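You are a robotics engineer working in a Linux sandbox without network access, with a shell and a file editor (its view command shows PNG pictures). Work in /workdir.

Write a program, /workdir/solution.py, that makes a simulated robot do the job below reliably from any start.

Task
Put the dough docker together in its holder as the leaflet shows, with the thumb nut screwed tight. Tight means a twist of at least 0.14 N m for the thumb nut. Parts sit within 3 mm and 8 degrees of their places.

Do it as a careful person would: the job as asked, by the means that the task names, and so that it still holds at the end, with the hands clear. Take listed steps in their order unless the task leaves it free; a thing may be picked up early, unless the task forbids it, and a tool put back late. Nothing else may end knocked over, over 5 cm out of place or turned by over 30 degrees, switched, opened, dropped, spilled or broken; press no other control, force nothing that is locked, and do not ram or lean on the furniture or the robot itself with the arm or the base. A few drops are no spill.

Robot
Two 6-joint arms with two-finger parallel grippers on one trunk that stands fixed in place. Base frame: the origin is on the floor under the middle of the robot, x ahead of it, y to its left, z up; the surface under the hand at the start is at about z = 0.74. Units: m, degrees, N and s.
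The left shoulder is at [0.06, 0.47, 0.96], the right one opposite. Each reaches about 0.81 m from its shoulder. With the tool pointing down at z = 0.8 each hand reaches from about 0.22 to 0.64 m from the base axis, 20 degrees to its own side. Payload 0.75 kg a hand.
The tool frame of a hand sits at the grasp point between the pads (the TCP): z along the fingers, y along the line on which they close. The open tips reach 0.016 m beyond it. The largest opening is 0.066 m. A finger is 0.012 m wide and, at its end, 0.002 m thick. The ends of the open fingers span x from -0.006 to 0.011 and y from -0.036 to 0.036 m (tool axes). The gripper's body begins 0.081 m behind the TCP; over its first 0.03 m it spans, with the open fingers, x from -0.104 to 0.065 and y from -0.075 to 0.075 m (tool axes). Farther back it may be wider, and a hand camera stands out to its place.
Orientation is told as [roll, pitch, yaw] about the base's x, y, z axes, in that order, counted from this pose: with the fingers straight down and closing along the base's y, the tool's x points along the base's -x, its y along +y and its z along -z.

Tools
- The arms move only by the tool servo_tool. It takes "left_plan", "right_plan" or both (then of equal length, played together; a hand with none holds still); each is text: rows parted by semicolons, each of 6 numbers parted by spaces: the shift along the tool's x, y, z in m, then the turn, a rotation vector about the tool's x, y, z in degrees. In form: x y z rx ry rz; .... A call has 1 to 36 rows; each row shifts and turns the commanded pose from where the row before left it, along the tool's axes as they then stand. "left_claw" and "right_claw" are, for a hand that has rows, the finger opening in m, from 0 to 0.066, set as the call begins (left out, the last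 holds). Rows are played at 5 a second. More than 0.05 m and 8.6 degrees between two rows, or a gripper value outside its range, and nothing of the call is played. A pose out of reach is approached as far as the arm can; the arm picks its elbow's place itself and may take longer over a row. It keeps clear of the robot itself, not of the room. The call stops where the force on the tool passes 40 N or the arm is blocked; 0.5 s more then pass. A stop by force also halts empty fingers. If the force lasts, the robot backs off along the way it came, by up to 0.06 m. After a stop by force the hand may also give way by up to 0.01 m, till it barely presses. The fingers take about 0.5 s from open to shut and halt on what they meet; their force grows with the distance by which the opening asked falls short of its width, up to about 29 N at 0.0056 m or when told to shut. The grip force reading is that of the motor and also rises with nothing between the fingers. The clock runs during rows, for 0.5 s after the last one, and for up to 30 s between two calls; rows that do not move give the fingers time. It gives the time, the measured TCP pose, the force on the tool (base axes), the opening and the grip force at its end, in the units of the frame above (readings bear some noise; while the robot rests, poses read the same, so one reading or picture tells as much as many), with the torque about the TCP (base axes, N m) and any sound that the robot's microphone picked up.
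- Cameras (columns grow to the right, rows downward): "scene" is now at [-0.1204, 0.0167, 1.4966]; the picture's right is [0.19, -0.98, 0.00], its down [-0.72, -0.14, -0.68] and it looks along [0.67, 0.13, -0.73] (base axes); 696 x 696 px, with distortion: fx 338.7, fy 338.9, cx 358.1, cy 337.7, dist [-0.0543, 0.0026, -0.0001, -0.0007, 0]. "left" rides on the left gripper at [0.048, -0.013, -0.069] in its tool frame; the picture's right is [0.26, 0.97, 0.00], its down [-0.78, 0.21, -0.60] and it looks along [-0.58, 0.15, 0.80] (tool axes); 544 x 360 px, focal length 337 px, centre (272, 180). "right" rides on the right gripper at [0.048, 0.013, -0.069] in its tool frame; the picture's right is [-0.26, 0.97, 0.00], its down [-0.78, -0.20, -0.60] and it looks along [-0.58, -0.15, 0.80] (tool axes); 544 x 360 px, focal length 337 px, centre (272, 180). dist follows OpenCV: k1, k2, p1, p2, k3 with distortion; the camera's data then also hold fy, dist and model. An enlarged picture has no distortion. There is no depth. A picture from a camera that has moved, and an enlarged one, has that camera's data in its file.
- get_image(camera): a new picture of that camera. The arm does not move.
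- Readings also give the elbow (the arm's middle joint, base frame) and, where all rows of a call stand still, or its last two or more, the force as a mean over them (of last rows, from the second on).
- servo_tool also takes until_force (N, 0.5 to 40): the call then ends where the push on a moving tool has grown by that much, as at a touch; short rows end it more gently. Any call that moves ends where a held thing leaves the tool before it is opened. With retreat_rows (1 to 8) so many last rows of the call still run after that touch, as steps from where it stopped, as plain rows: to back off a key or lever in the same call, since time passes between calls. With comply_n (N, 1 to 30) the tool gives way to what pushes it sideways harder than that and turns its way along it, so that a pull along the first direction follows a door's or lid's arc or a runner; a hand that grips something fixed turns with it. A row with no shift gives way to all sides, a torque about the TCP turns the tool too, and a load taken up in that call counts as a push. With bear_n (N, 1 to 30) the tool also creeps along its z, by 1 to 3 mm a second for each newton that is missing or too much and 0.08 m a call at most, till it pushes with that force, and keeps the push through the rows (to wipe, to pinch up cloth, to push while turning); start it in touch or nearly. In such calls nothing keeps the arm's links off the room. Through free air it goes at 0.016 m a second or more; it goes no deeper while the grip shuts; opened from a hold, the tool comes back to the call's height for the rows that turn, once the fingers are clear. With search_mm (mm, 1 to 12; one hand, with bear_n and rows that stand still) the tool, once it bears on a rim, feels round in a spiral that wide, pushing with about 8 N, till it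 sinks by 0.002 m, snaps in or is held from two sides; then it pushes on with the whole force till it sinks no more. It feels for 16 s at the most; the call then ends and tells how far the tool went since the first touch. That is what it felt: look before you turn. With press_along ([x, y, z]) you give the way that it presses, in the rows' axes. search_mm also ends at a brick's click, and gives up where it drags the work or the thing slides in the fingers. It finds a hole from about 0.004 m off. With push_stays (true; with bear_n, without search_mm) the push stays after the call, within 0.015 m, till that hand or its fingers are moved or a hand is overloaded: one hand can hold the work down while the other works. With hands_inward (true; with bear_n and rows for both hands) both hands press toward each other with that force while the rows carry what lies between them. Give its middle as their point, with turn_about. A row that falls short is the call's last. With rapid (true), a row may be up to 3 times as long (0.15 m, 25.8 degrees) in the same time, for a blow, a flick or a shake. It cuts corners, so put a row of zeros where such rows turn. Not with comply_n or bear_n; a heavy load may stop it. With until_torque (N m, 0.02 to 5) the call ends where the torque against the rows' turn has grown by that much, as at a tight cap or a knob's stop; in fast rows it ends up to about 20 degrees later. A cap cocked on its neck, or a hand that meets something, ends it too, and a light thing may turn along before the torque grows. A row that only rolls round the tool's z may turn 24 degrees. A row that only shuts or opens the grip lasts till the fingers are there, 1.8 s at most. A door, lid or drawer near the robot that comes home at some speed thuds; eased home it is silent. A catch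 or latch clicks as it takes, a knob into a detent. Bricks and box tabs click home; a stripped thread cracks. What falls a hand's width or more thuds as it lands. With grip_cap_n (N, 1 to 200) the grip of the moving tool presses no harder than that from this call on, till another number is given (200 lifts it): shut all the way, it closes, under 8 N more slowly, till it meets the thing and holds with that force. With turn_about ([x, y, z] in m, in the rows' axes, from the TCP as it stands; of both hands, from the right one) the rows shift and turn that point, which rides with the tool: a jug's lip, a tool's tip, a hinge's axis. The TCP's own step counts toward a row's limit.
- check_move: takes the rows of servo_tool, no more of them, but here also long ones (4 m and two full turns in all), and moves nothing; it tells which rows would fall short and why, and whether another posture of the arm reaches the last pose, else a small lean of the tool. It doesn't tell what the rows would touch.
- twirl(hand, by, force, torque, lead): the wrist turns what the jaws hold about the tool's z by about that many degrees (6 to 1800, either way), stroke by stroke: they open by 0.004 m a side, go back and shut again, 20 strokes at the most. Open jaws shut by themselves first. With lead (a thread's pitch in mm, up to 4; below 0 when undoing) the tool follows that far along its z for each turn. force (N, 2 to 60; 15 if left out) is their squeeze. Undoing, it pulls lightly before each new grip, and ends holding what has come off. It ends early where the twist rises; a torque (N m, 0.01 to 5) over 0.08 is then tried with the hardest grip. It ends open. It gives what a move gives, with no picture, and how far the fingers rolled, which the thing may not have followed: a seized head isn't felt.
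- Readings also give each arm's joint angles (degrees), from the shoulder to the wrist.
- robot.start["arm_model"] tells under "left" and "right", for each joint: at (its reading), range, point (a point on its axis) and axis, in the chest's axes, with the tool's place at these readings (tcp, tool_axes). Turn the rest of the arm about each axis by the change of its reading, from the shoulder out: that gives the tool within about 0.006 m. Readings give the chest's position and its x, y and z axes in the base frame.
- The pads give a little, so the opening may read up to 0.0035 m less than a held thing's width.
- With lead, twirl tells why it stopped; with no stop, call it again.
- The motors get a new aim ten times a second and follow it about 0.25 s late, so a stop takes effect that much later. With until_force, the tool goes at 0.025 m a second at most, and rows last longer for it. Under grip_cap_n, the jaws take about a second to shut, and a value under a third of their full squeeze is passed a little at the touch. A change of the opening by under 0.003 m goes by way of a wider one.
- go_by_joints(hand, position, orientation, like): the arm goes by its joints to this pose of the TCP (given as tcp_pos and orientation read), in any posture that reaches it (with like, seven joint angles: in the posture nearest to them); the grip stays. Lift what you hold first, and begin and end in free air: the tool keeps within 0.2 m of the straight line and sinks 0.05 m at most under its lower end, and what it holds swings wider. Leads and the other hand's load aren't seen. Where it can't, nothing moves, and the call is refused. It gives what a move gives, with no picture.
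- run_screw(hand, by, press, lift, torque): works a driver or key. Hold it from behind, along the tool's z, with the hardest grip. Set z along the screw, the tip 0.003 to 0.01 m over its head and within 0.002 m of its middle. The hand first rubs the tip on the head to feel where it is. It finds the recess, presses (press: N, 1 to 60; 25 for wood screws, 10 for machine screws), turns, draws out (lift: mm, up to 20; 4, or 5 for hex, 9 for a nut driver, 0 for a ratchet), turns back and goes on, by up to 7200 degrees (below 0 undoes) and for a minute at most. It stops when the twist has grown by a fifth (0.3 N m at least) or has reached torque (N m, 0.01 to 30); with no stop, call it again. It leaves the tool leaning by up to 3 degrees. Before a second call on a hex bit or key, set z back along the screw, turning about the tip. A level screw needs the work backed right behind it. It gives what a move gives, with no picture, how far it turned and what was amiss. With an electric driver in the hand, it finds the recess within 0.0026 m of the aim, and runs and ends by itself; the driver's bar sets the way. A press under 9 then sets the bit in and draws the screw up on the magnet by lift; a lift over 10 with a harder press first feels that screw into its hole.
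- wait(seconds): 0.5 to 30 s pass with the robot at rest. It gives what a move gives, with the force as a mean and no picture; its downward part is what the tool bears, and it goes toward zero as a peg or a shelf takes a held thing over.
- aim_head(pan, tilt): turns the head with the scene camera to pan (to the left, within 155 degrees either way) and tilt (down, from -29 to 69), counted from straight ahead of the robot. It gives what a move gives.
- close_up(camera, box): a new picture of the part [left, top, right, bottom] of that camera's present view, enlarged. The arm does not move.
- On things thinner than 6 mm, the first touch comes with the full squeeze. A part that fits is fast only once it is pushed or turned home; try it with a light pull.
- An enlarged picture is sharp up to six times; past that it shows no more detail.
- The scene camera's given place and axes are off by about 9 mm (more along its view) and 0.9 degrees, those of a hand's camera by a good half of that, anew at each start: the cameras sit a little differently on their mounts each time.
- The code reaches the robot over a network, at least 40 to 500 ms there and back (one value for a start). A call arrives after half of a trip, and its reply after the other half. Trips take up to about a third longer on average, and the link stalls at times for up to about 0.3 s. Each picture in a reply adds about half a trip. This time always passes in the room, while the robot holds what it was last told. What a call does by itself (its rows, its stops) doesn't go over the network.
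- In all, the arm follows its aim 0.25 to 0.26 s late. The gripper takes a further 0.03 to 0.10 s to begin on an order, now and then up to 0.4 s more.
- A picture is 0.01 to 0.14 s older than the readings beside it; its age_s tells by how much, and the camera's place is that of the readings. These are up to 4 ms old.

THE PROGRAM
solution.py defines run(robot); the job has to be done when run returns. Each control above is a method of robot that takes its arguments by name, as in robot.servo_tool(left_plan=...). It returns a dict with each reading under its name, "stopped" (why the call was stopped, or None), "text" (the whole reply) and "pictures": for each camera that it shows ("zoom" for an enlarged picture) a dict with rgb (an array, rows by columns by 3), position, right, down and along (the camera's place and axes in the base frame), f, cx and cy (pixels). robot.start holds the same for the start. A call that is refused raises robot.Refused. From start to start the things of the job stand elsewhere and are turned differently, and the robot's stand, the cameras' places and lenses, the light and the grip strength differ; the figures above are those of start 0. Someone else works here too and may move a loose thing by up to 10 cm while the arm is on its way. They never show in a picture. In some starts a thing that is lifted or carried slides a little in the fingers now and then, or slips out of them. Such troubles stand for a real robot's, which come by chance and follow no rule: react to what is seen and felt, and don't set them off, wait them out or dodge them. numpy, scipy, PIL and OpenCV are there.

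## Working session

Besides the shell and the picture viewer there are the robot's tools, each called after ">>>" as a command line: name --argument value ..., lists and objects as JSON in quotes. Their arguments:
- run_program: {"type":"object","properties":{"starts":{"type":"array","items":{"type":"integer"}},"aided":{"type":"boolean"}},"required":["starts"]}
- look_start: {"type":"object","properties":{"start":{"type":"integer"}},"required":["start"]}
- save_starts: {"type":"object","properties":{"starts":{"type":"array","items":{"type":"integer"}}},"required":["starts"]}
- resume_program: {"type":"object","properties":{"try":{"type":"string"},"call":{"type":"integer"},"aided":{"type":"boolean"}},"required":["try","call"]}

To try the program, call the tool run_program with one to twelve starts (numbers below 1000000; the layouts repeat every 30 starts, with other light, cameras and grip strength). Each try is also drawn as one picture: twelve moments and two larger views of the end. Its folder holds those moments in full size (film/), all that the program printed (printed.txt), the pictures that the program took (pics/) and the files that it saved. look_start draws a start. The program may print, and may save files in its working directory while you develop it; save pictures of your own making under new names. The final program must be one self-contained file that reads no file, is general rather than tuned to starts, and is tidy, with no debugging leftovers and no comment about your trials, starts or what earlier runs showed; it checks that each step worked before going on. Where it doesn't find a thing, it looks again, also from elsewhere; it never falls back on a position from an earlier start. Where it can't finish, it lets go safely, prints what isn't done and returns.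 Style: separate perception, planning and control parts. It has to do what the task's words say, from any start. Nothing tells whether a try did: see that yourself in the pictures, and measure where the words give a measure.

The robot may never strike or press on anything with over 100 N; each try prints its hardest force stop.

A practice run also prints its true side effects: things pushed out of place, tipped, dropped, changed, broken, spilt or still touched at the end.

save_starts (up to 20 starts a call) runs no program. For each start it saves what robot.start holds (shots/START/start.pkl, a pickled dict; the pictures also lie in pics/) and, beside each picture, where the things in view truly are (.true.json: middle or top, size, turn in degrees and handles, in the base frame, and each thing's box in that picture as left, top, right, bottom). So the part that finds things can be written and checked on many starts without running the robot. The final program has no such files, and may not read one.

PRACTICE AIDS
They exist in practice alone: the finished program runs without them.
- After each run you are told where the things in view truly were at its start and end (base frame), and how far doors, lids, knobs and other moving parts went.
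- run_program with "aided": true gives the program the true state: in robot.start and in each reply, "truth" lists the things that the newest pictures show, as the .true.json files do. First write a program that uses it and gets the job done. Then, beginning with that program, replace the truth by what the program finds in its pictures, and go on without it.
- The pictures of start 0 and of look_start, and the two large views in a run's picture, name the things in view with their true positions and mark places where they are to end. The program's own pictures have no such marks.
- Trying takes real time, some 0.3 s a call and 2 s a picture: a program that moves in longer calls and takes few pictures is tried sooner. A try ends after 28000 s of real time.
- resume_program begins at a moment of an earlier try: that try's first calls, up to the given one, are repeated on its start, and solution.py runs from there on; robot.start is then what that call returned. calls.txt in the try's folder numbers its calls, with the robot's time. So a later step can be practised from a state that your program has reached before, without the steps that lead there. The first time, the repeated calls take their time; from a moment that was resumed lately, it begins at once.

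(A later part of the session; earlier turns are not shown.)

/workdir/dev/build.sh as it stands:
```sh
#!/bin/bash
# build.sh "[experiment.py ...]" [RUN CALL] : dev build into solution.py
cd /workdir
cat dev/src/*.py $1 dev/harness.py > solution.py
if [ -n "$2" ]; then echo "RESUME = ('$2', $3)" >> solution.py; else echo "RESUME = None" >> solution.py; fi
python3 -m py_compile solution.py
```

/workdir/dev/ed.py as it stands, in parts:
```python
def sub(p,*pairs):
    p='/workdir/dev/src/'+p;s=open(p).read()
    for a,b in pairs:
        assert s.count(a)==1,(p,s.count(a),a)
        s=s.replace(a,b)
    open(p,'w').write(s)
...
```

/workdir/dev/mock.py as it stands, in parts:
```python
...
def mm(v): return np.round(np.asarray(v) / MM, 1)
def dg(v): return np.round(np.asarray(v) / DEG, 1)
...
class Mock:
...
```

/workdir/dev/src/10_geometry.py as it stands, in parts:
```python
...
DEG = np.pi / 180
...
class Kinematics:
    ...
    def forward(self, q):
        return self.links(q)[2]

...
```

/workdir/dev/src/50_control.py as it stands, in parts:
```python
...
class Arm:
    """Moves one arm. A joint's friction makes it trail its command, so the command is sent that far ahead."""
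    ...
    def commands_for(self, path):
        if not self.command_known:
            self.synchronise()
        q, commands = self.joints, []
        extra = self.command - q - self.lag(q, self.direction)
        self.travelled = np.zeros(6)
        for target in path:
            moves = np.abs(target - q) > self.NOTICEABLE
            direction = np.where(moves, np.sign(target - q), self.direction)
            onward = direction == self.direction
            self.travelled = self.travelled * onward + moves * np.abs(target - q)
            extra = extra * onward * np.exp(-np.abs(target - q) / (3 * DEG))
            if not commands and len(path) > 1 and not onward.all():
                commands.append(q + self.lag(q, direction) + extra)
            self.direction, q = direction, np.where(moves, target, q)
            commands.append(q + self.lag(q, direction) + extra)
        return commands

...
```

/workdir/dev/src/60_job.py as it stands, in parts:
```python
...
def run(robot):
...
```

```bash
cd /workdir; cat dev/src/20_outline.py dev/src/22_shapes.py
```

```text
# ======================================================================================
# Perception: pictures, and fitting the outlines of known shapes to their edges
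# ======================================================================================

class View:
    """A picture with its camera; the camera's frame has x to the right, y down and z along the view."""

    CHANNELS = {"grey": lambda r, g, b: (r + g + b) / 3,
                "shade": lambda r, g, b: 80 * np.log(np.maximum(np.maximum(r, g), b) + 25),
                "red": lambda r, g, b: r - (g + b) / 2,
                "blue": lambda r, g, b: b - r}

    def __init__(self, picture, pose):
        self.rgb = np.asarray(picture["rgb"])
        self.pose = pose
        self.f = picture["f"]
        self.centre = vec(picture["cx"], picture["cy"])
        self.size = vec(self.rgb.shape[1], self.rgb.shape[0])
        self.distortion = picture["dist"][:2] if "dist" in picture else (0.0, 0.0)
        self.tool = self.opening = None
        self._channels = {}

    @staticmethod
    def given_pose(picture):
        axes = np.array([picture["right"], picture["down"], picture["along"]]).T
        return Pose(np.array(picture["position"], float), Rotation.from_matrix(axes).as_matrix())

    def project(self, points):
        local = self.pose.into(points)
        xy = local[..., :2] / np.maximum(local[..., 2:], 1e-4)
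        r2 = np.minimum((xy ** 2).sum(-1, keepdims=True), 4.0)
        return self.centre + self.f * xy * (1 + self.distortion[0] * r2 + self.distortion[1] * r2 ** 2)

    def ray(self, pixel):
        xy = (np.asarray(pixel) - self.centre) / self.f
        return unit(self.pose.R @ vec(xy[0], xy[1], 1))

    def scale(self, point):
        """Pixels to a metre at that point."""
        return self.f / max(self.pose.into(point)[2], 1e-3)

    def shows(self, pixels, border=3.0):
        return ((pixels > border) & (pixels < self.size - border)).all(-1)

    def channel(self, name):
        if name not in self._channels:
            r, g, b = self.rgb.astype(np.float32).transpose(2, 0, 1)
            self._channels[name] = self.CHANNELS[name](r, g, b)
        return self._channels[name]


def sample(image, pixels):
    """The image's values at pixel places given as an array of rows by columns by two."""
    place = (pixels - 0.5).astype(np.float32)
    return cv2.remap(image, place[..., 0], place[..., 1], cv2.INTER_LINEAR, borderMode=cv2.BORDER_REPLICATE)


@dataclass
class Outline:
    """Points on the edges of a shape. A sign of 1 means that the picture's value falls outward, 0 either way."""
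    points: np.ndarray
    tangents: np.ndarray
    outward: np.ndarray
    signs: np.ndarray
    groups: np.ndarray

    @staticmethod
    def of(points, tangents, outward, sign, group):
        n = len(points)
        return Outline(points, np.broadcast_to(tangents, (n, 3)), np.broadcast_to(outward, (n, 3)),
                       np.full(n, sign), np.full(n, group, object))

    @staticmethod
    def joined(outlines):
        return Outline(*[np.concatenate(x) for x in zip(*[vars(o).values() for o in outlines])])

    def where(self, keep):
        return Outline(*[x[keep] for x in vars(self).values()])

    def seen(self, view, pose):
        """The points' pixels and the outward normals there."""
        pixels = view.project(pose.out(self.points))
        along = unit(view.project(pose.out(self.points + 1e-4 * self.tangents)) - pixels)
        out = view.project(pose.out(self.points + 1e-4 * self.outward)) - pixels
        normals = np.stack([-along[:, 1], along[:, 0]], 1)
        return pixels, normals * np.where((normals * out).sum(1) < 0, -1, 1)[:, None]


def circle(radius, z, count, sign, group):
    out = radial(np.arange(count) * 2 * np.pi / count)
    return Outline.of(radius * out + z * UP, np.cross(UP, out), out, sign, group)


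def line(a, b, outward, count, sign, group):
    return Outline.of(np.linspace(a, b, count), unit(b - a), outward, sign, group)


def rod_sides(a, b, radius_a, radius_b, eye, count, sign, group):
    """The two flanks of a round rod from a to b, as seen from the eye."""
    axis = unit(b - a)
    off = eye - a - axis * ((eye - a) @ axis)
    if norm(off) < 1.2 * max(radius_a, radius_b):
        return line(a, b, EX, 0, sign, group)
    lean = (radius_a + radius_b) / 2 / norm(off)
    outs = [unit(off) * lean + side * np.cross(axis, unit(off)) * np.sqrt(1 - lean ** 2) for side in (1, -1)]
    return Outline.joined([line(a + radius_a * o, b + radius_b * o, o, count, sign, group) for o in outs])


def facing(outline, eye, least=0.0, most=1.0):
    """Those points of a circle whose outward direction faces the eye by a cosine in that range."""
    toward = unit((eye - outline.points) * vec(1, 1, 0))
    cosine = (toward * outline.outward).sum(1)
    return outline.where((cosine >= least) & (cosine <= most))


def find_edges(image, pixels, normals, signs, reach, blur):
    """For each point, the way along its normal to the best edge within reach, and that edge's contrast."""
    steps = np.arange(-np.ceil(reach + 3 * blur), np.ceil(reach + 3 * blur) + 0.1, 0.5)
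    across = np.stack([normals[:, 1], -normals[:, 0]], 1)
    places = pixels[:, None] + steps[None, :, None] * normals[:, None]
    profile = np.mean([sample(image, places + k * blur * across[:, None]) for k in (-1.5, -0.5, 0.5, 1.5)], 0)
    slope = -gaussian_filter1d(profile, 2 * blur, axis=1, order=1, mode="nearest") * 5 * blur
    slope = np.where(signs[:, None] == 0, np.abs(slope), slope * signs[:, None])
    peaks = (slope >= np.roll(slope, 1, 1)) & (slope > np.roll(slope, -1, 1)) & (np.abs(steps) <= reach)
    merit = peaks * np.sqrt(np.maximum(slope, 0)) * np.exp(-0.7 * (steps / reach) ** 2)
    best = np.clip(merit.argmax(1), 1, len(steps) - 2)
    rows = np.arange(len(best))
    before, at, after = slope[rows, best - 1], slope[rows, best], slope[rows, best + 1]
    fine = np.clip(0.5 * (before - after) / np.minimum(before - 2 * at + after, -1e-6), -1, 1)
    return steps[best] + 0.5 * fine, np.where(merit[rows, best] > 0, at, 0.0)


@dataclass
class Fit:
    """A fitted pose, the share of the outline that lies on edges, and the same by group."""
    pose: Pose
    support: float
    groups: dict
    covariance: np.ndarray = None


FAINT_EDGE = 4.0


def visible_outline(view, shape, pose, hidden):
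    """The part of the outline that shows, with its pixels and normals; none of it if too little shows to judge by."""
    outline = shape(pose.into(view.pose.p))
    pixels, normals = outline.seen(view, pose)
    keep = view.shows(pixels)
    if hidden is not None:
        keep &= ~hidden(view, pixels)
    keep &= keep.mean() > 0.35
    return outline.where(keep), pixels[keep], normals[keep]


def fit_outline(views, shape, channel, pose, spread, reaches, prior=None, pivot=None, hidden=None, tolerance=0.3 * MM):
    """Move a shape from `pose` till its outline lies on the edges of all views.

    shape(eye) gives the outline as seen from a point in its own frame. spread holds how far the shift and
    the turn (about `pivot`) may plausibly be from `prior`; reaches are the search distances, pass by pass.
    """
    prior = prior or pose
    pivot = prior.p if pivot is None else pivot
    stiffness = np.diag(1 / np.asarray(spread, float) ** 2)
    fit = Fit(pose, 0.0, {})
    for reach in reaches:
        centre = pose.out(prior.into(pivot))
        rows, gaps, contrast, groups, slack = [], [], [], [], []
        for view in views:
            outline, pixels, normals = visible_outline(view, shape, pose, hidden)
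            if len(pixels) < 6:
                continue
            points = pose.out(outline.points)
            scale = view.scale(points.mean(0))
            blur = np.clip(0.13 * MM * scale, 0.8, 2.0)
            offsets, strength = find_edges(view.channel(channel), pixels, normals, outline.signs,
                                           max(reach * scale, 1.5), blur)
            drift = np.stack([((view.project(points + 1e-5 * e) - pixels) * normals).sum(1) for e in np.eye(3)], 1)
            drift /= 1e-5 * scale
            rows.append(np.hstack([drift, np.cross(points - centre, drift)]))
            gaps.append(offsets / scale)
            contrast.append(strength)
            groups.append(outline.groups)
            slack.append(np.full(len(pixels), max(tolerance, 0.8 / scale)))
        if not rows:
            return fit
        rows, gaps, contrast, groups, slack = map(np.concatenate, (rows, gaps, contrast, groups, slack))
        trust = contrast ** 2 / (contrast ** 2 + (2 * FAINT_EDGE) ** 2)
        state = np.r_[centre - pivot, rotvec(pose.R @ prior.R.T)]
        step = np.zeros(6)
        for width in (reach, reach / 2, reach / 3, reach / 4):
            weight = trust / (1 + ((gaps - rows @ step) / np.maximum(width, slack / 2)) ** 2) ** 2 / slack ** 2
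            information = rows.T @ (weight[:, None] * rows) + stiffness
            step = np.linalg.solve(information, rows.T @ (weight * gaps) - stiffness @ state)
        pose = pose.turned(turn(step[3:]), centre).shifted(step[:3])
        on_edge = (np.abs(gaps - rows @ step) < slack) & (contrast > FAINT_EDGE)
        fit = Fit(pose, float(on_edge.mean()), {g: float(on_edge[groups == g].mean()) for g in set(groups)},
                  np.linalg.inv(information))
    return fit


def slide_outline(view, shape, channel, poses, radius, grain, hidden=None, faint=6.0):
    """Slide each posed outline over the picture, within `radius`; give the poses that match well, the best first."""
    scale = view.scale(poses[0].p)
    pitch = max(grain * scale, 1.0)
    smooth = cv2.GaussianBlur(view.channel(channel), (0, 0), pitch)
    slope = np.stack([cv2.Sobel(smooth, cv2.CV_32F, *d, scale=-pitch * 2.5 / 8) for d in ((1, 0), (0, 1))], -1)
    slope /= np.sqrt((slope ** 2).sum(-1, keepdims=True) + faint ** 2)
    slope[:2] = slope[-2:] = slope[:, :2] = slope[:, -2:] = 0
    steps = np.arange(-np.ceil(radius * scale / pitch), np.ceil(radius * scale / pitch) + 1) * pitch
    shifts = np.stack(np.meshgrid(steps, steps), -1)
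    found = []
    for pose in poses:
        outline, pixels, normals = visible_outline(view, shape, pose, hidden)
        if len(pixels) < 6:
            continue
        scores = []
        for block in np.array_split(shifts.reshape(-1, 2), 1 + shifts.size // 8000):
            g = sample(slope, pixels[None] + block[:, None])
            across = g[..., 0] * normals[:, 0] + g[..., 1] * normals[:, 1]
            along = g[..., 0] * normals[:, 1] - g[..., 1] * normals[:, 0]
            agree = np.where(outline.signs == 0, across ** 2 - along ** 2,
                             np.maximum(across * outline.signs, -0.3) * np.abs(across) - 0.3 * along ** 2)
            scores.append(agree.mean(1))
        scores = np.concatenate(scores).reshape(shifts.shape[:2])
        peaks = scores == maximum_filter(scores, 9)
        to_metres = view.pose.R[:, :2] / view.scale(pose.out(outline.points).mean(0))
        found += [(scores[peaks][i], pose.shifted(to_metres @ shifts[peaks][i])) for i in np.argsort(-scores[peaks])[:3]]
    return [pose for _, pose in sorted(found, key=lambda item: -item[0])]


def best_fit(guesses, fitter, enough=0.85, most=6):
    """Fit from one guess after another till one is good enough; give the best."""
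    fits = [Fit(None, 0.0, {})]
    for guess in guesses[:most]:
        fits.append(fitter(guess))
        if fits[-1].support > enough:
            break
    return max(fits, key=lambda fit: fit.support)


# ---- The outlines of the things ------------------------------------------------------

def finger_corners(opening, side):
    """Corners of one finger: the two at its end on the pad, the one at its back, and the same 50 mm up."""
    y = opening / 2 / MM
    corners = vec((6.75, y, 16), (-3.06, y, 16), (6.75, y + 2, 16),
                  (24.4, y + 4.8, -34), (-20.7, y + 4.8, -34), (17.0, y + 23.2, -34))
    return corners * vec(1, side, 1) * MM


def fingers_shape(opening):
    def shape(eye):
        edges = []
        for side in (1, -1):
            front, rear, back, _, rear_up, back_up = finger_corners(opening, side)
            edges += [line(front + 0.1 * (rear - front), front + 0.9 * (rear - front), UP - side * EY, 12, -1, side),
                      line(rear + 0.04 * (rear_up - rear), rear + 0.6 * (rear_up - rear), -side * EY, 14, -1, side),
                      line(back + 0.04 * (back_up - back), back + 0.5 * (back_up - back), EX + UP, 14, -1, side)]
        return Outline.joined(edges)
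    return shape


def bore_outline(top, eye):
    """The bore's upper edge, and its lower one as far as that shows through."""
    upper = circle(BORE_RADIUS, top - CHAMFER, 32, 0, "bore")
    lower = circle(BORE_RADIUS, CHAMFER - top, 32, 0, "exit")
    at_upper = lower.points + (eye - lower.points) * (2 * (top - CHAMFER) / (eye[2] + top - CHAMFER))
    edges = [lower.where(np.hypot(at_upper[:, 0], at_upper[:, 1]) < BORE_RADIUS - 0.5 * MM)]
    if eye[2] - top > 1.1 * np.hypot(eye[0], eye[1]):
        return Outline.joined(edges + [upper])
    return Outline.joined(edges + [facing(upper, eye, -1, 0), facing(circle(BORE_RADIUS + CHAMFER, top, 32, 0, "bore"), eye, 0.5)])


def ring_shape(kind):
    def shape(eye):
        r, top = kind.radius, kind.height / 2
        oblique = np.hypot(eye[0], eye[1]) > 2.0 * r
        edges = [circle(r - 0.1 * MM, top - 0.3 * MM, 64, 1, "rim"), bore_outline(top, eye)]
        if oblique:
            edges.append(facing(circle(r, -top + 0.4 * MM, 48, 1, "foot"), eye, 0.2))
        return Outline.joined(edges)
    return shape


def wheel_shape(eye):
    top = WHEEL.height / 2
    edges = [circle(HUB_RADIUS - 0.2 * MM, top, 72, 1, "rim"), bore_outline(top, eye)]
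    for out in radial(np.arange(12) * WHEEL.period):
        pin = Outline.joined([rod_sides(19 * MM * out, 26.5 * MM * out, 2.6 * MM, 1.7 * MM, eye, 4, 0, "pins")])
        at_top = pin.points + (eye - pin.points) * ((top - pin.points[:, 2:]) / (eye[2] - pin.points[:, 2:]))
        edges.append(pin.where(np.hypot(at_top[:, 0], at_top[:, 1]) > HUB_RADIUS + 0.5 * MM))
    return Outline.joined(edges)


def nut_shape(eye):
    """The silhouette of the fluted knob: the far half of its shoulder and the near half of its foot."""
    angles = np.arange(96) * 2 * np.pi / 96
    out = radial(angles)
    points = (NUT.radius - NUT_FLUTE * (1 - np.cos(8 * angles)) / 2)[:, None] * out
    tangents = unit(np.roll(points, -1, 0) - np.roll(points, 1, 0))
    shoulder = Outline.of(points - 0.35 * MM * out + (NUT.height / 2 - NUT_DOME) * UP, tangents, out, -1, "rim")
    foot = Outline.of(points - 0.1 * MM * out - (NUT.height / 2 - 0.3 * MM) * UP, tangents, out, -1, "foot")
    return Outline.joined([facing(shoulder, eye, -1, -0.15), facing(foot, eye, 0.3)])


def axle_shape(bare):
    """The axle's tip, with so much of its length bare; the origin lies in the tip's face."""
    def shape(eye):
        shoulder = -AXLE_CONE * UP
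        edges = [circle(AXLE_FACE_RADIUS, 0.0, 32, 0, "face"),
                 facing(circle(AXLE_RADIUS, -AXLE_CONE, 32, 0, "cone"), eye, 0.0)]
        if (eye[2] > np.hypot(eye[0], eye[1]) * AXLE_CONE / (AXLE_RADIUS - AXLE_FACE_RADIUS)):
            edges[1] = circle(AXLE_RADIUS, -AXLE_CONE, 32, 0, "cone")
        edges.append(rod_sides(shoulder - MM * UP, -min(bare, 0.04) * UP, AXLE_RADIUS, AXLE_RADIUS, eye, 14, 0, "flanks"))
        return Outline.joined(edges)
    return shape


def box_edges(low, high, eye, spacing, group):
    """The far top edges and the near bottom edges of a dark box."""
    edges = []
    for axis, side in itertools.product((0, 1), (-1, 1)):
        outward = side * np.eye(3)[axis]
        a, b = low.copy(), high.copy()
        a[axis] = b[axis] = high[axis] if side > 0 else low[axis]
        a[2] = b[2] = low[2] if (eye - a) @ outward > 0 else high[2]
        edges.append(line(a + 0.08 * (b - a), b - 0.08 * (b - a), outward, int(norm(b - a) / spacing) + 2, -1, group))
    return Outline.joined(edges)


def holder_shape(eye):
    """The holder's plate with its screws, and the frame in it; the origin is on the table under the axle."""
    edges = [box_edges(vec(-35, -35, 0.5) * MM, vec(196, 35, 10) * MM, eye, 5 * MM, "plate"),
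             rod_sides(vec(95, 0, 111) * MM, vec(152, 0, 111) * MM, 12.5 * MM, 12.5 * MM, eye, 16, -1, "handle"),
             rod_sides(vec(0, 0, 120) * MM, vec(0, 0, 180) * MM, AXLE_RADIUS, AXLE_RADIUS, eye, 10, 0, "axle")]
    for u, v in itertools.product((-24.5, 187.5), (-27, 27)):
        screw = circle(3.3 * MM, 12.5 * MM, 10, 1, "screws")
        screw.points = screw.points + vec(u, v, 0) * MM
        edges.append(screw)
    return Outline.joined(edges)


def leaflet_shape(eye):
    """The sheet's edges; the origin lies in the middle of its foot, with x pointing away from the robot."""
    side, rise = LEAFLET_WIDTH / 2 * EY, LEAFLET_HEIGHT * rot_y(LEAFLET_LEAN)[:, 2]
    foot = 3 * MM * UP
    return Outline.joined([line(foot - 0.95 * side, foot + 0.95 * side, -rise, 40, 1, "foot"),
                           line(foot + rise - 0.95 * side, foot + rise + 0.95 * side, rise, 40, 1, "top")] +
                          [line(foot + s + 0.05 * rise, foot + s + 0.95 * rise, s, 30, 1, "sides") for s in (side, -side)])


def part_shape(kind):
    return wheel_shape if kind is WHEEL else nut_shape if kind is NUT else ring_shape(kind)
```

```bash
cd /workdir; cat dev/src/24_cameras.py dev/src/26_survey.py; python3 dev/mock.py 3 2>&1 | tail -20
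```

```text
# ---- The cameras ---------------------------------------------------------------------

RECOGNISED = 0.5


def zoom_box(view, pixel, half):
    """A box of the picture's shape that holds `half` pixels to each side of the pixel, as far as it can."""
    size = view.size * np.clip(2 * half / view.size[1], 1 / 6, 1)
    corner = np.clip(pixel - size / 2, 0, view.size - size)
    return [int(round(x)) for x in (*corner, *(corner + size))]


class SceneCamera:
    """The camera on the head. Its given place is corrected once a hand has found the holder."""

    TILE = 180

    def __init__(self, link):
        self.link = link
        self.correction = ORIGIN

    def _view(self, picture):
        return View(picture, self.correction @ View.given_pose(picture))

    def aim(self, pan):
        self.link.order("aim_head", pan=float(pan / DEG), tilt=50.0)

    def whole(self):
        return self._view(self.link.order("get_image", camera="scene")["pictures"]["scene"])

    def close(self, whole, pixel, half):
        return self._view(self.link.order("close_up", camera="scene", box=zoom_box(whole, pixel, half))["pictures"]["zoom"])

    def tiles(self, whole, points):
        """Enlarged pictures that together show these points."""
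        pixels = np.clip(whole.project(points), 0, whole.size)
        low, high = pixels.min(0), pixels.max(0)
        middles = [np.linspace(a + self.TILE / 2, b - self.TILE / 2, int(np.ceil((b - a - 40) / (self.TILE - 30))))
                   for a, b in zip(low, high)]
        return [self.close(whole, vec(*middle), self.TILE / 2) for middle in itertools.product(*middles)]


class HandCamera:
    """Places in its views are as the arm's readings have them, so they are exact relative to the fingers."""

    def __init__(self, link, arm):
        self.link, self.arm = link, arm
        self.lens = link.start["pictures"][arm.hand]
        self.given_mount = self.mount = arm.pose.inverse() @ View.given_pose(self.lens)

    def _view(self, picture):
        view = View(picture, View.given_pose(picture) @ self.given_mount.inverse() @ self.mount)
        view.tool, view.opening = view.pose @ self.mount.inverse(), self.arm.opening
        return view

    def outlook(self, tool):
        """The camera's geometry with the tool at that pose."""
        view = View(self.lens, tool @ self.mount)
        view.tool, view.opening = tool, FULL_OPENING
        return view

    def whole(self):
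        return self._view(self.link.order("get_image", camera=self.arm.hand)["pictures"][self.arm.hand])

    def close(self, point, radius):
        outlook = self.outlook(self.arm.pose)
        box = zoom_box(outlook, outlook.project(point), radius * outlook.scale(point))
        return self._view(self.link.order("close_up", camera=self.arm.hand, box=box)["pictures"]["zoom"])

    def calibrate(self):
        """Find where the camera sits on the hand from the outline of the open fingers."""
        view = self.whole()
        view.pose = self.given_mount
        shape = fingers_shape(view.opening)
        guesses = [Pose(depth * view.pose.axis) for depth in np.arange(-18, 19, 3) * MM]
        guess = slide_outline(view, shape, "shade", guesses, 20 * MM, 0.4 * MM)[0]
        fit = fit_outline([view], shape, "shade", guess, [6 * MM] * 3 + [0.006] * 3, vec(3, 2, 1, 0.7, 0.7) * MM,
                          prior=ORIGIN, pivot=view.pose.p, tolerance=0.15 * MM)
        self.mount = fit.pose.inverse() @ self.given_mount
        return fit.support > 0.7

    def locate(self, kind, guess, doubt, yaw_known=True, hidden=None):
        """The pose of a part that lies within `doubt` of the guess, or None."""
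        view, shape = self.close(guess.p, kind.radius + kind.height / 3 + doubt), part_shape(kind)
        hidden = hidden or behind_fingers

        def fitter(pose):
            return fit_outline([view], shape, kind.channel, pose, [doubt] * 3 + [0.07, 0.07, 0.2],
                               vec(2, 1.2, 0.7, 0.5, 0.5) * MM, hidden=hidden, tolerance=max(0.25 * MM, doubt / 40))

        ray = unit(guess.p - view.pose.p)
        yaws = [0] if yaw_known or not kind.period else np.arange(6) / 6 * kind.period
        guesses = [Pose(guess.p + k * doubt * ray, guess.R @ rot_z(yaw)) for k in (0, -0.6, 0.6) for yaw in yaws]
        fit = best_fit(slide_outline(view, shape, kind.channel, guesses, doubt, max(0.4 * MM, doubt / 20), hidden), fitter, 0.8)
        note("   fit", kind.name, round(fit.support, 2), fit.pose and (mm(fit.pose.p - guess.p), dg(fit.pose.axis[:2]), dg(wrap(fit.pose.yaw, kind.period or 0.001))), {k: round(v, 2) for k, v in fit.groups.items()})  #DEV
        show(kind.name[-6:], view, shape, fit.pose, hidden, "%.2f" % fit.support)  #DEV
        return fit.pose if fit.support > RECOGNISED else None

    def locate_tip(self, guess, doubt, bare):
        """The pose of the axle's tip, which lies within `doubt` of the guess, or None."""
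        view, shape = self.close(guess, 2 * AXLE_RADIUS + doubt), axle_shape(bare)

        def fitter(pose):
            return fit_outline([view], shape, "grey", pose, [doubt] * 3 + [0.05, 0.05, 0.001], vec(1, 0.6, 0.4, 0.4) * MM,
                               hidden=behind_fingers, tolerance=0.15 * MM)

        guesses = [Pose(guess + k * doubt * unit(guess - view.pose.p)) for k in (0, -0.5, 0.5)]
        fit = best_fit(slide_outline(view, shape, "grey", guesses, doubt, 0.25 * MM, behind_fingers, faint=3), fitter, 0.75)
        note("   tip", round(fit.support, 2), fit.pose and (mm(fit.pose.p), mm(fit.pose.p - guess), dg(fit.pose.axis[:2])), {k: round(v, 2) for k, v in fit.groups.items()})  #DEV
        show("tip", view, shape, fit.pose, behind_fingers, "%.2f" % fit.support)  #DEV
        return fit.pose if fit.support > RECOGNISED else None

    def locate_stack(self, tip, count):
        """The tip's pose, refined by the uppermost of so many parts on the axle; None if that one is not there."""
        if count == 0:
            return tip
        kind, bare = ASSEMBLY[count - 1], AXLE_TOP - stack_height(count)
        drop = bare + kind.height / 2
        axle = Solid(Pose(tip.p - bare / 2 * tip.axis, tip.R), vec(6 * MM, 6 * MM, bare / 2), True)
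        top = self.locate(kind, Pose(tip.p - drop * tip.axis, tip.R), 5 * MM + 0.06 * drop, False, behind(axle))
        note("   stack", count, top and mm(norm(tip.p - top.p) - drop))  #DEV
        if top is None or abs(norm(tip.p - top.p) - drop) > 8 * MM:
            return None
        axis = unit(drop * (tip.p - top.p) + 0.04 ** 2 * top.axis)
        ray = unit(tip.p - (self.arm.pose @ self.mount).p)
        return Pose(tip.p + 0.6 * ((top.p + drop * axis - tip.p) @ ray) * ray, turn_between(UP, axis))

    def trued(self, place, upright):
        """Where the readings will have a seen place once the fingers are there.

        The hand truly leans some degrees against its readings, which shows in how upright things appear.
        """
        pivot = self.arm.pose.out(FINGER_END)
        return pivot + turn_between(upright, UP) @ (place - pivot)


def behind_fingers(view, pixels):
    """Which pixels of a hand camera's view the fingers cover."""
    covered = np.zeros(len(pixels), bool)
    for side in (1, -1) if view.tool is not None else ():
        corners = view.project(view.tool.out(finger_corners(view.opening, side)))
        covered |= inside_hull(corners, pixels, 0.4 * MM * view.scale(view.tool.p))
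    return covered


def behind(solid):
    """A test for the pixels that the fingers or that solid cover."""
    def covered(view, pixels):
        return behind_fingers(view, pixels) | inside_hull(view.project(solid.corners()), pixels)
    return covered


def in_sight(view, points, solids=()):
    """Which points show in the view, with neither the fingers nor one of the solids before them."""
    pixels = view.project(points)
    clear = view.shows(pixels, 10) & (view.pose.into(points)[:, 2] > 0)
    if view.tool is not None:
        clear[clear] = ~behind_fingers(view, pixels[clear])
    for solid in solids:
        corners = solid.corners()
        if clear.any() and view.pose.into(corners)[:, 2].min() > 0:
            clear[clear] = ~inside_hull(view.project(corners), pixels[clear])
    return clear


def inside_hull(corners, pixels, margin=0.0):
    hull = cv2.convexHull(corners.astype(np.float32), clockwise=False)[:, 0]
    along = unit(np.roll(hull, -1, 0) - hull)
    off = pixels[:, None] - hull
    return (along[:, 0] * off[..., 1] - along[:, 1] * off[..., 0] > -margin).all(1)


# ---- Finding things anywhere on the table ----------------------------------------------

class Chart:
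    """A view redrawn as the table seen from straight above; rows run along x and columns along y."""

    LOW, HIGH = vec(0.15, -0.75), vec(0.9, 0.75)

    def __init__(self, view, grain, height):
        self.grain, self.z = grain, TABLE_Z + height
        coarse = self._grid(self.LOW, self.HIGH, 0.02).reshape(-1, 3)
        shown = coarse[in_sight(view, coarse), :2]
        self.low, high = (shown.min(0) - 0.03, shown.max(0) + 0.03) if len(shown) else (self.LOW, self.LOW + 0.1)
        points = self._grid(self.low, high, grain)
        pixels = view.project(points)
        self.valid = view.shows(pixels, 1) & (view.pose.into(points)[..., 2] > 0) & (points[..., 0] > self.LOW[0])
        self.rgb = sample(view.rgb, pixels).astype(np.float32)

    def _grid(self, low, high, grain):
        x, y = np.meshgrid(np.arange(low[0], high[0], grain), np.arange(low[1], high[1], grain), indexing="ij")
        return np.stack([x, y, np.full_like(x, self.z)], -1)

    def offsets(self, reach):
        """The x and y of a filter's cells about its middle."""
        steps = np.arange(-round(reach / self.grain), round(reach / self.grain) + 1) * self.grain
        return np.meshgrid(steps, steps, indexing="ij")

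    @staticmethod
    def filtered(image, kernel):
        return cv2.filter2D(image, -1, (kernel / np.abs(kernel).sum()).astype(np.float32))

    def peaks(self, response, least, spacing, most=12):
        """The places and cells where the response peaks, the strongest first."""
        response = np.where(self.valid, response, 0)
        cells = np.argwhere((response > least) & (response == maximum_filter(response, int(2 * spacing / self.grain))))
        cells = sorted(map(tuple, cells), key=lambda cell: -response[cell])[:most]
        return [(np.r_[self.low + self.grain * vec(*cell), self.z], cell) for cell in cells]

    def standing_out(self, image, inner, outer):
        """By how much a disc exceeds the ring around it, in at least three of the ring's quarters."""
        x, y = self.offsets(outer + 5 * MM)
        radius = np.hypot(x, y)
        ring = (radius > outer) & (radius < outer + 5 * MM)
        quarters = [self.filtered(image, ring & (a * x >= 0) & (b * y >= 0)) for a in (1, -1) for b in (1, -1)]
        return self.filtered(image, radius < inner) - np.sort(quarters, 0)[2]

    def candidates(self, kind):
        """For each place at which a part of that kind may lie, some poses that it may have."""
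        r, g, b = self.rgb.transpose(2, 0, 1)
        light = np.log(self.rgb.max(-1) + 25)
        if kind is WHEEL:
            x, y = self.offsets(kind.radius)
            pins = (np.hypot(x, y) > HUB_RADIUS + 3 * MM) & (np.hypot(x, y) < kind.radius - MM)
            waves = [wave(12 * np.arctan2(y, x)) for wave in (np.cos, np.sin)]
            waves = [self.filtered(light, pins * (wave - wave[pins].mean())) for wave in waves]
            spread = np.sqrt(np.maximum(self.filtered(light ** 2, pins) - self.filtered(light, pins) ** 2, 0))
            return [[Pose(place, rot_z((np.arctan2(waves[1][cell], waves[0][cell]) + half) / 12)) for half in (0, np.pi)]
                    for place, cell in self.peaks(np.hypot(*waves) / (spread + 0.02), 0.4, 0.03)]
        if kind is NUT:
            peaks = self.peaks(self.standing_out(-light, 12 * MM, 21 * MM), 0.5, 0.02)
            return [[Pose(place, rot_z(k * kind.period / 5)) for k in range(5)] for place, _ in peaks]
        colour = (r - np.maximum(g, b) if kind is BUSH else b - r) / (r + g + b + 60)
        return [[Pose(place)] for place, _ in self.peaks(self.standing_out(colour, kind.radius, kind.radius + 6 * MM), 0.06, 0.02)]


def holder_guesses(view):
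    """Poses at which the holder's dark plate may lie, the likeliest first."""
    chart = Chart(view, 3 * MM, 8 * MM)
    dark = -np.log(chart.rgb.max(-1) + 25)
    x, y = chart.offsets(0.15)
    found = []
    for yaw in np.arange(0, 180, 10) * DEG:
        u, v = x * np.cos(yaw) + y * np.sin(yaw), y * np.cos(yaw) - x * np.sin(yaw)
        inside = [chart.filtered(dark, (np.abs(u - k * 0.075) < 0.036) & (np.abs(v) < 0.03)) for k in (-1, 0, 1)]
        around = [chart.filtered(dark, (np.abs(s * u - 0.135) < 0.012) & (np.abs(v) < 0.03)) for s in (1, -1)]
        around += [chart.filtered(dark, (np.abs(s * v - 0.052) < 0.01) & (np.abs(u) < 0.11)) for s in (1, -1)]
        response = np.min(inside, 0) - np.sort(around, 0)[2]
        found += [(response[cell], place, yaw) for place, cell in chart.peaks(response, 0.15, 0.05, 3)]
    return [Pose(vec(*place[:2], TABLE_Z), rot_z(yaw + half)) @ Pose(-79.5 * MM * EX)
            for _, place, yaw in sorted(found, key=lambda item: -item[0])[:4] for half in (0, np.pi)]


def fit_holder(view, guesses, doubt, tilt_doubt):
    def fitter(pose):
        return fit_outline([view], holder_shape, "shade", pose, [doubt] * 3 + [tilt_doubt, tilt_doubt, 0.1],
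                           vec(8, 5, 3, 2, 1.5) * MM, hidden=behind_fingers, tolerance=0.8 * MM)
    return best_fit(slide_outline(view, holder_shape, "shade", guesses, doubt, 1.5 * MM, behind_fingers), fitter)


def fit_leaflet(view, holder):
    """The leaflet stands behind the holder and faces the robot."""
    def fitter(pose):
        return fit_outline([view], leaflet_shape, "grey", pose, (0.05, 0.05, 0.005, 0.01, 0.03, 0.1),
                           vec(15, 10, 6, 4) * MM, tolerance=2 * MM)
    guesses = [Pose(holder.p + vec(0.22, aside, 0), rot_z(yaw * DEG)) for aside in (-0.15, 0, 0.15) for yaw in range(-15, 16, 5)]
    return best_fit(slide_outline(view, leaflet_shape, "grey", guesses, 0.1, 4 * MM, faint=4), fitter, 0.92)


def on_table(view, pose, height=0.0):
    """The upright pose that lies on the same line of sight, so high above the table."""
    ray = pose.p - view.pose.p
    return Pose(view.pose.p + ray * (TABLE_Z + height - view.pose.p[2]) / ray[2], rot_z(pose.yaw))


def spot_parts(view, solids):
    """The parts that a view shows on the table where the solids do not hide them, each with its fit's support."""
    chart, spotted = Chart(view, MM, 8 * MM), []
    for kind in KINDS:
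        shape = part_shape(kind)

        def fitter(pose):
            return fit_outline([view], shape, kind.channel, pose, vec(6 * MM, 6 * MM, 8 * MM, 0.04, 0.04, 0.15),
                               vec(2, 1.5, 1, 1) * MM, hidden=behind_fingers, tolerance=0.5 * MM)

        for guesses in chart.candidates(kind):
            if not in_sight(view, guesses[0].p[None], solids)[0]:
                continue
            guesses = [on_table(view, guess, kind.height / 2) for guess in guesses]
            fit = best_fit(slide_outline(view, shape, kind.channel, guesses, 8 * MM, 0.7 * MM, behind_fingers), fitter, 0.8, 3)
            if fit.support > RECOGNISED:
                spotted.append((fit.support, Part(kind, on_table(view, fit.pose, kind.height / 2))))
    return spotted


def distinct(spotted):
    """The parts, the best seen first, without those that were spotted twice."""
    parts = []
    for _, part in sorted(spotted, key=lambda item: -item[0]):
        if all(norm(part.pose.p - other.pose.p) > 18 * MM for other in parts):
            parts.append(part)
    return parts
[ 297  796.8] !! hand in fixture right -2.0 [444.9  20.2 935.9]
[ 304  811.4] !! hand in fixture right -2.4 [444.9  20.1 935.5]
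[ 311  826.0] !! hand in fixture right -2.8 [444.9  20.1 935.1]
[ 318  840.6] !! hand in fixture right -3.1 [444.9  20.1 934.8]
[ 325  855.2] !! hand in fixture right -3.3 [444.9  20.1 934.6]
[ 332  869.8] !! hand in fixture right -3.6 [444.9  20.1 934.3]
[ 339  884.4] !! hand in fixture right -3.9 [444.9  20.1 934. ]
[ 352  903.8] !! hand in fixture right -4.0 [444.9  20.1 933.7]
[ 365  923.2] !! hand in fixture right -4.0 [444.9  20.1 933.4]
[ 378  942.6] !! hand in fixture right -4.0 [444.9  20.1 933.1]
[ 391  962.0] !! hand in fixture right -4.2 [444.9  20.1 932.7]
[ 404  981.4] !! hand in fixture right -4.3 [444.9  20.1 932.4]
[ 417 1000.8] !! hand in fixture right -4.3 [444.9  20.1 932.1]
[ 430 1020.2] !! hand in fixture right -4.3 [444.9  20.1 931.8]
Done: the docker is put together and its thumb nut is tight.
3 stack 14 turns 6.0 calls 444 pics 116 sim 1048 cpu 21 least room -4.3
```

```bash
cd /workdir; cat > /tmp/dbg.py <<'EOF'
import sys
sys.argv=['mock.py']
src=open('/workdir/dev/mock.py').read().split("if __name__")[0]
exec(src)
_cf=Arm.commands_for
def cf(self,path):
    c0=self.command.copy();q0=self.joints;d0=self.direction.copy()
    out=_cf(self,path)
    if 294<=M.n<=297:
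        print('n',M.n,'q',dg(q0),'cmd',dg(c0),'dir',d0)
        for p in path[:4]: print('   path',dg(p), mm(self.kinematics.forward(p).p))
        for p in out[:5]: print('   cmd',dg(p), mm(self.kinematics.forward(p).p))
    if M.n>298: sys.exit()
    return out
Arm.commands_for=cf
np.random.seed(3);M=Mock(3);run(M)
EOF
python3 /tmp/dbg.py
```

```text
n 297 q [ 59.7  61.1  26.3 -26.2  77.7  62. ] cmd [ 59.9  60.9  25.8 -26.4  77.9  62.2] dir [ 1.  1. -1. -1.  1.  1.]
   path [ 59.7  61.1  26.3 -26.2  77.8  62. ] [445.9  20.  948.9]
   path [ 58.9  56.9  34.1 -24.4  70.9  55.8] [446.   19.5 948.9]
   path [ 58.   53.8  39.8 -22.   65.2  48.5] [446.1  18.9 948.9]
   path [ 56.8  51.4  44.1 -18.9  60.4  40.2] [446.2  18.4 948.9]
   cmd [ 59.9  60.9  25.7 -26.4  77.9  62.2] [445.6  21.8 954.6]
   cmd [ 58.8  53.8  34.4 -24.2  70.5  55.6] [447.   19.1 980.6]
   cmd [ 57.8  50.7  40.1 -21.8  64.7  48.3] [447.   18.5 980.7]
   cmd [ 56.7  48.3  44.4 -18.7  59.9  40. ] [447.2  18.  980.8]
   cmd [ 55.4  46.6  47.5 -14.8  56.   30.7] [447.4  17.4 981. ]
[ 297  796.8] !! hand in fixture right -2.0 [444.9  20.2 935.9]
```

```bash
cd /workdir; cat dev/ed.py; python3 - <<'EOF'
exec(open('/workdir/dev/ed.py').read())
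sub('50_control.py',("""            if not commands and len(path) > 1 and not onward.all():
""","""            sharp = np.abs(target - q) > (0.5 * DEG if commands else 0)
            if len(path) > 1 and (sharp & ~onward).any():
"""))
EOF
(python3 dev/mock.py 1 3 7 9 | tail -20 ) & (python3 dev/mock.py 12 15 17 2| tail -20); wait
```

```text
def sub(p,*pairs):
    p='/workdir/dev/src/'+p;s=open(p).read()
    for a,b in pairs:
        assert s.count(a)==1,(p,s.count(a),a)
        s=s.replace(a,b)
    open(p,'w').write(s)
def between(p,a,b,new):
    """replace from the start of a up to (not including) b; b=None: to the end"""
    p='/workdir/dev/src/'+p;s=open(p).read();assert s.count(a)==1,(p,s.count(a),a)
    i=s.index(a);j=len(s) if b is None else s.index(b,i+1)
    open(p,'w').write(s[:i]+new+s[j:])
[ 205  561.6] !! hand in fixture left -0.3 [654.4 235.9 757.3]
[ 205  561.8] !! hand in fixture left -0.3 [654.4 235.9 757.3]
[ 205  562.0] !! hand in fixture left -0.3 [654.4 235.9 757.3]
[ 205  562.2] !! hand in fixture left -0.3 [654.4 235.9 757.3]
[ 205  562.4] !! hand in fixture left -0.3 [654.4 235.9 757.3]
[ 206  563.4] !! hand in fixture left -0.3 [654.3 235.9 757.3]
Done: the docker is put together and its thumb nut is tight.
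12 stack 14 turns 6.0 calls 477 pics 119 sim 1111 cpu 25 least room -0.3
[  97  249.2] !! limit right [ 28.8  68.7  44.6   2.7  30.6 176.2]
[  97  249.4] !! limit right [ 28.8  68.7  44.6   2.7  31.2 175.8]
Done: the docker is put together and its thumb nut is tight.
15 stack 14 turns 6.0 calls 546 pics 137 sim 1280 cpu 32 least room 4.6
Done: the docker is put together and its thumb nut is tight.
17 stack 14 turns 6.0 calls 470 pics 118 sim 1093 cpu 23 least room 2.5
[  24   91.6] !! out of view wheel spacer [160.9825  13.6578]
Done: the docker is put together and its thumb nut is tight.
2 stack 14 turns 6.0 calls 440 pics 119 sim 1038 cpu 25 least room 3.3
Done: the docker is put together and its thumb nut is tight.
1 stack 14 turns 6.0 calls 437 pics 116 sim 1080 cpu 42 least room 4.6
Done: the docker is put together and its thumb nut is tight.
3 stack 14 turns 6.0 calls 455 pics 116 sim 1073 cpu 21 least room 4.6
Done: the docker is put together and its thumb nut is tight.
7 stack 14 turns 6.0 calls 466 pics 115 sim 1110 cpu 23 least room 4.6
Done: the docker is put together and its thumb nut is tight.
9 stack 14 turns 6.0 calls 421 pics 113 sim 997 cpu 27 least room 4.6
```

```bash
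cd /workdir; dev/build.sh ""; df -h /workdir | tail -1; du -sh runs
```

```text
/dev/vda        252G  2.3G   79G   3% /
801M	runs
```

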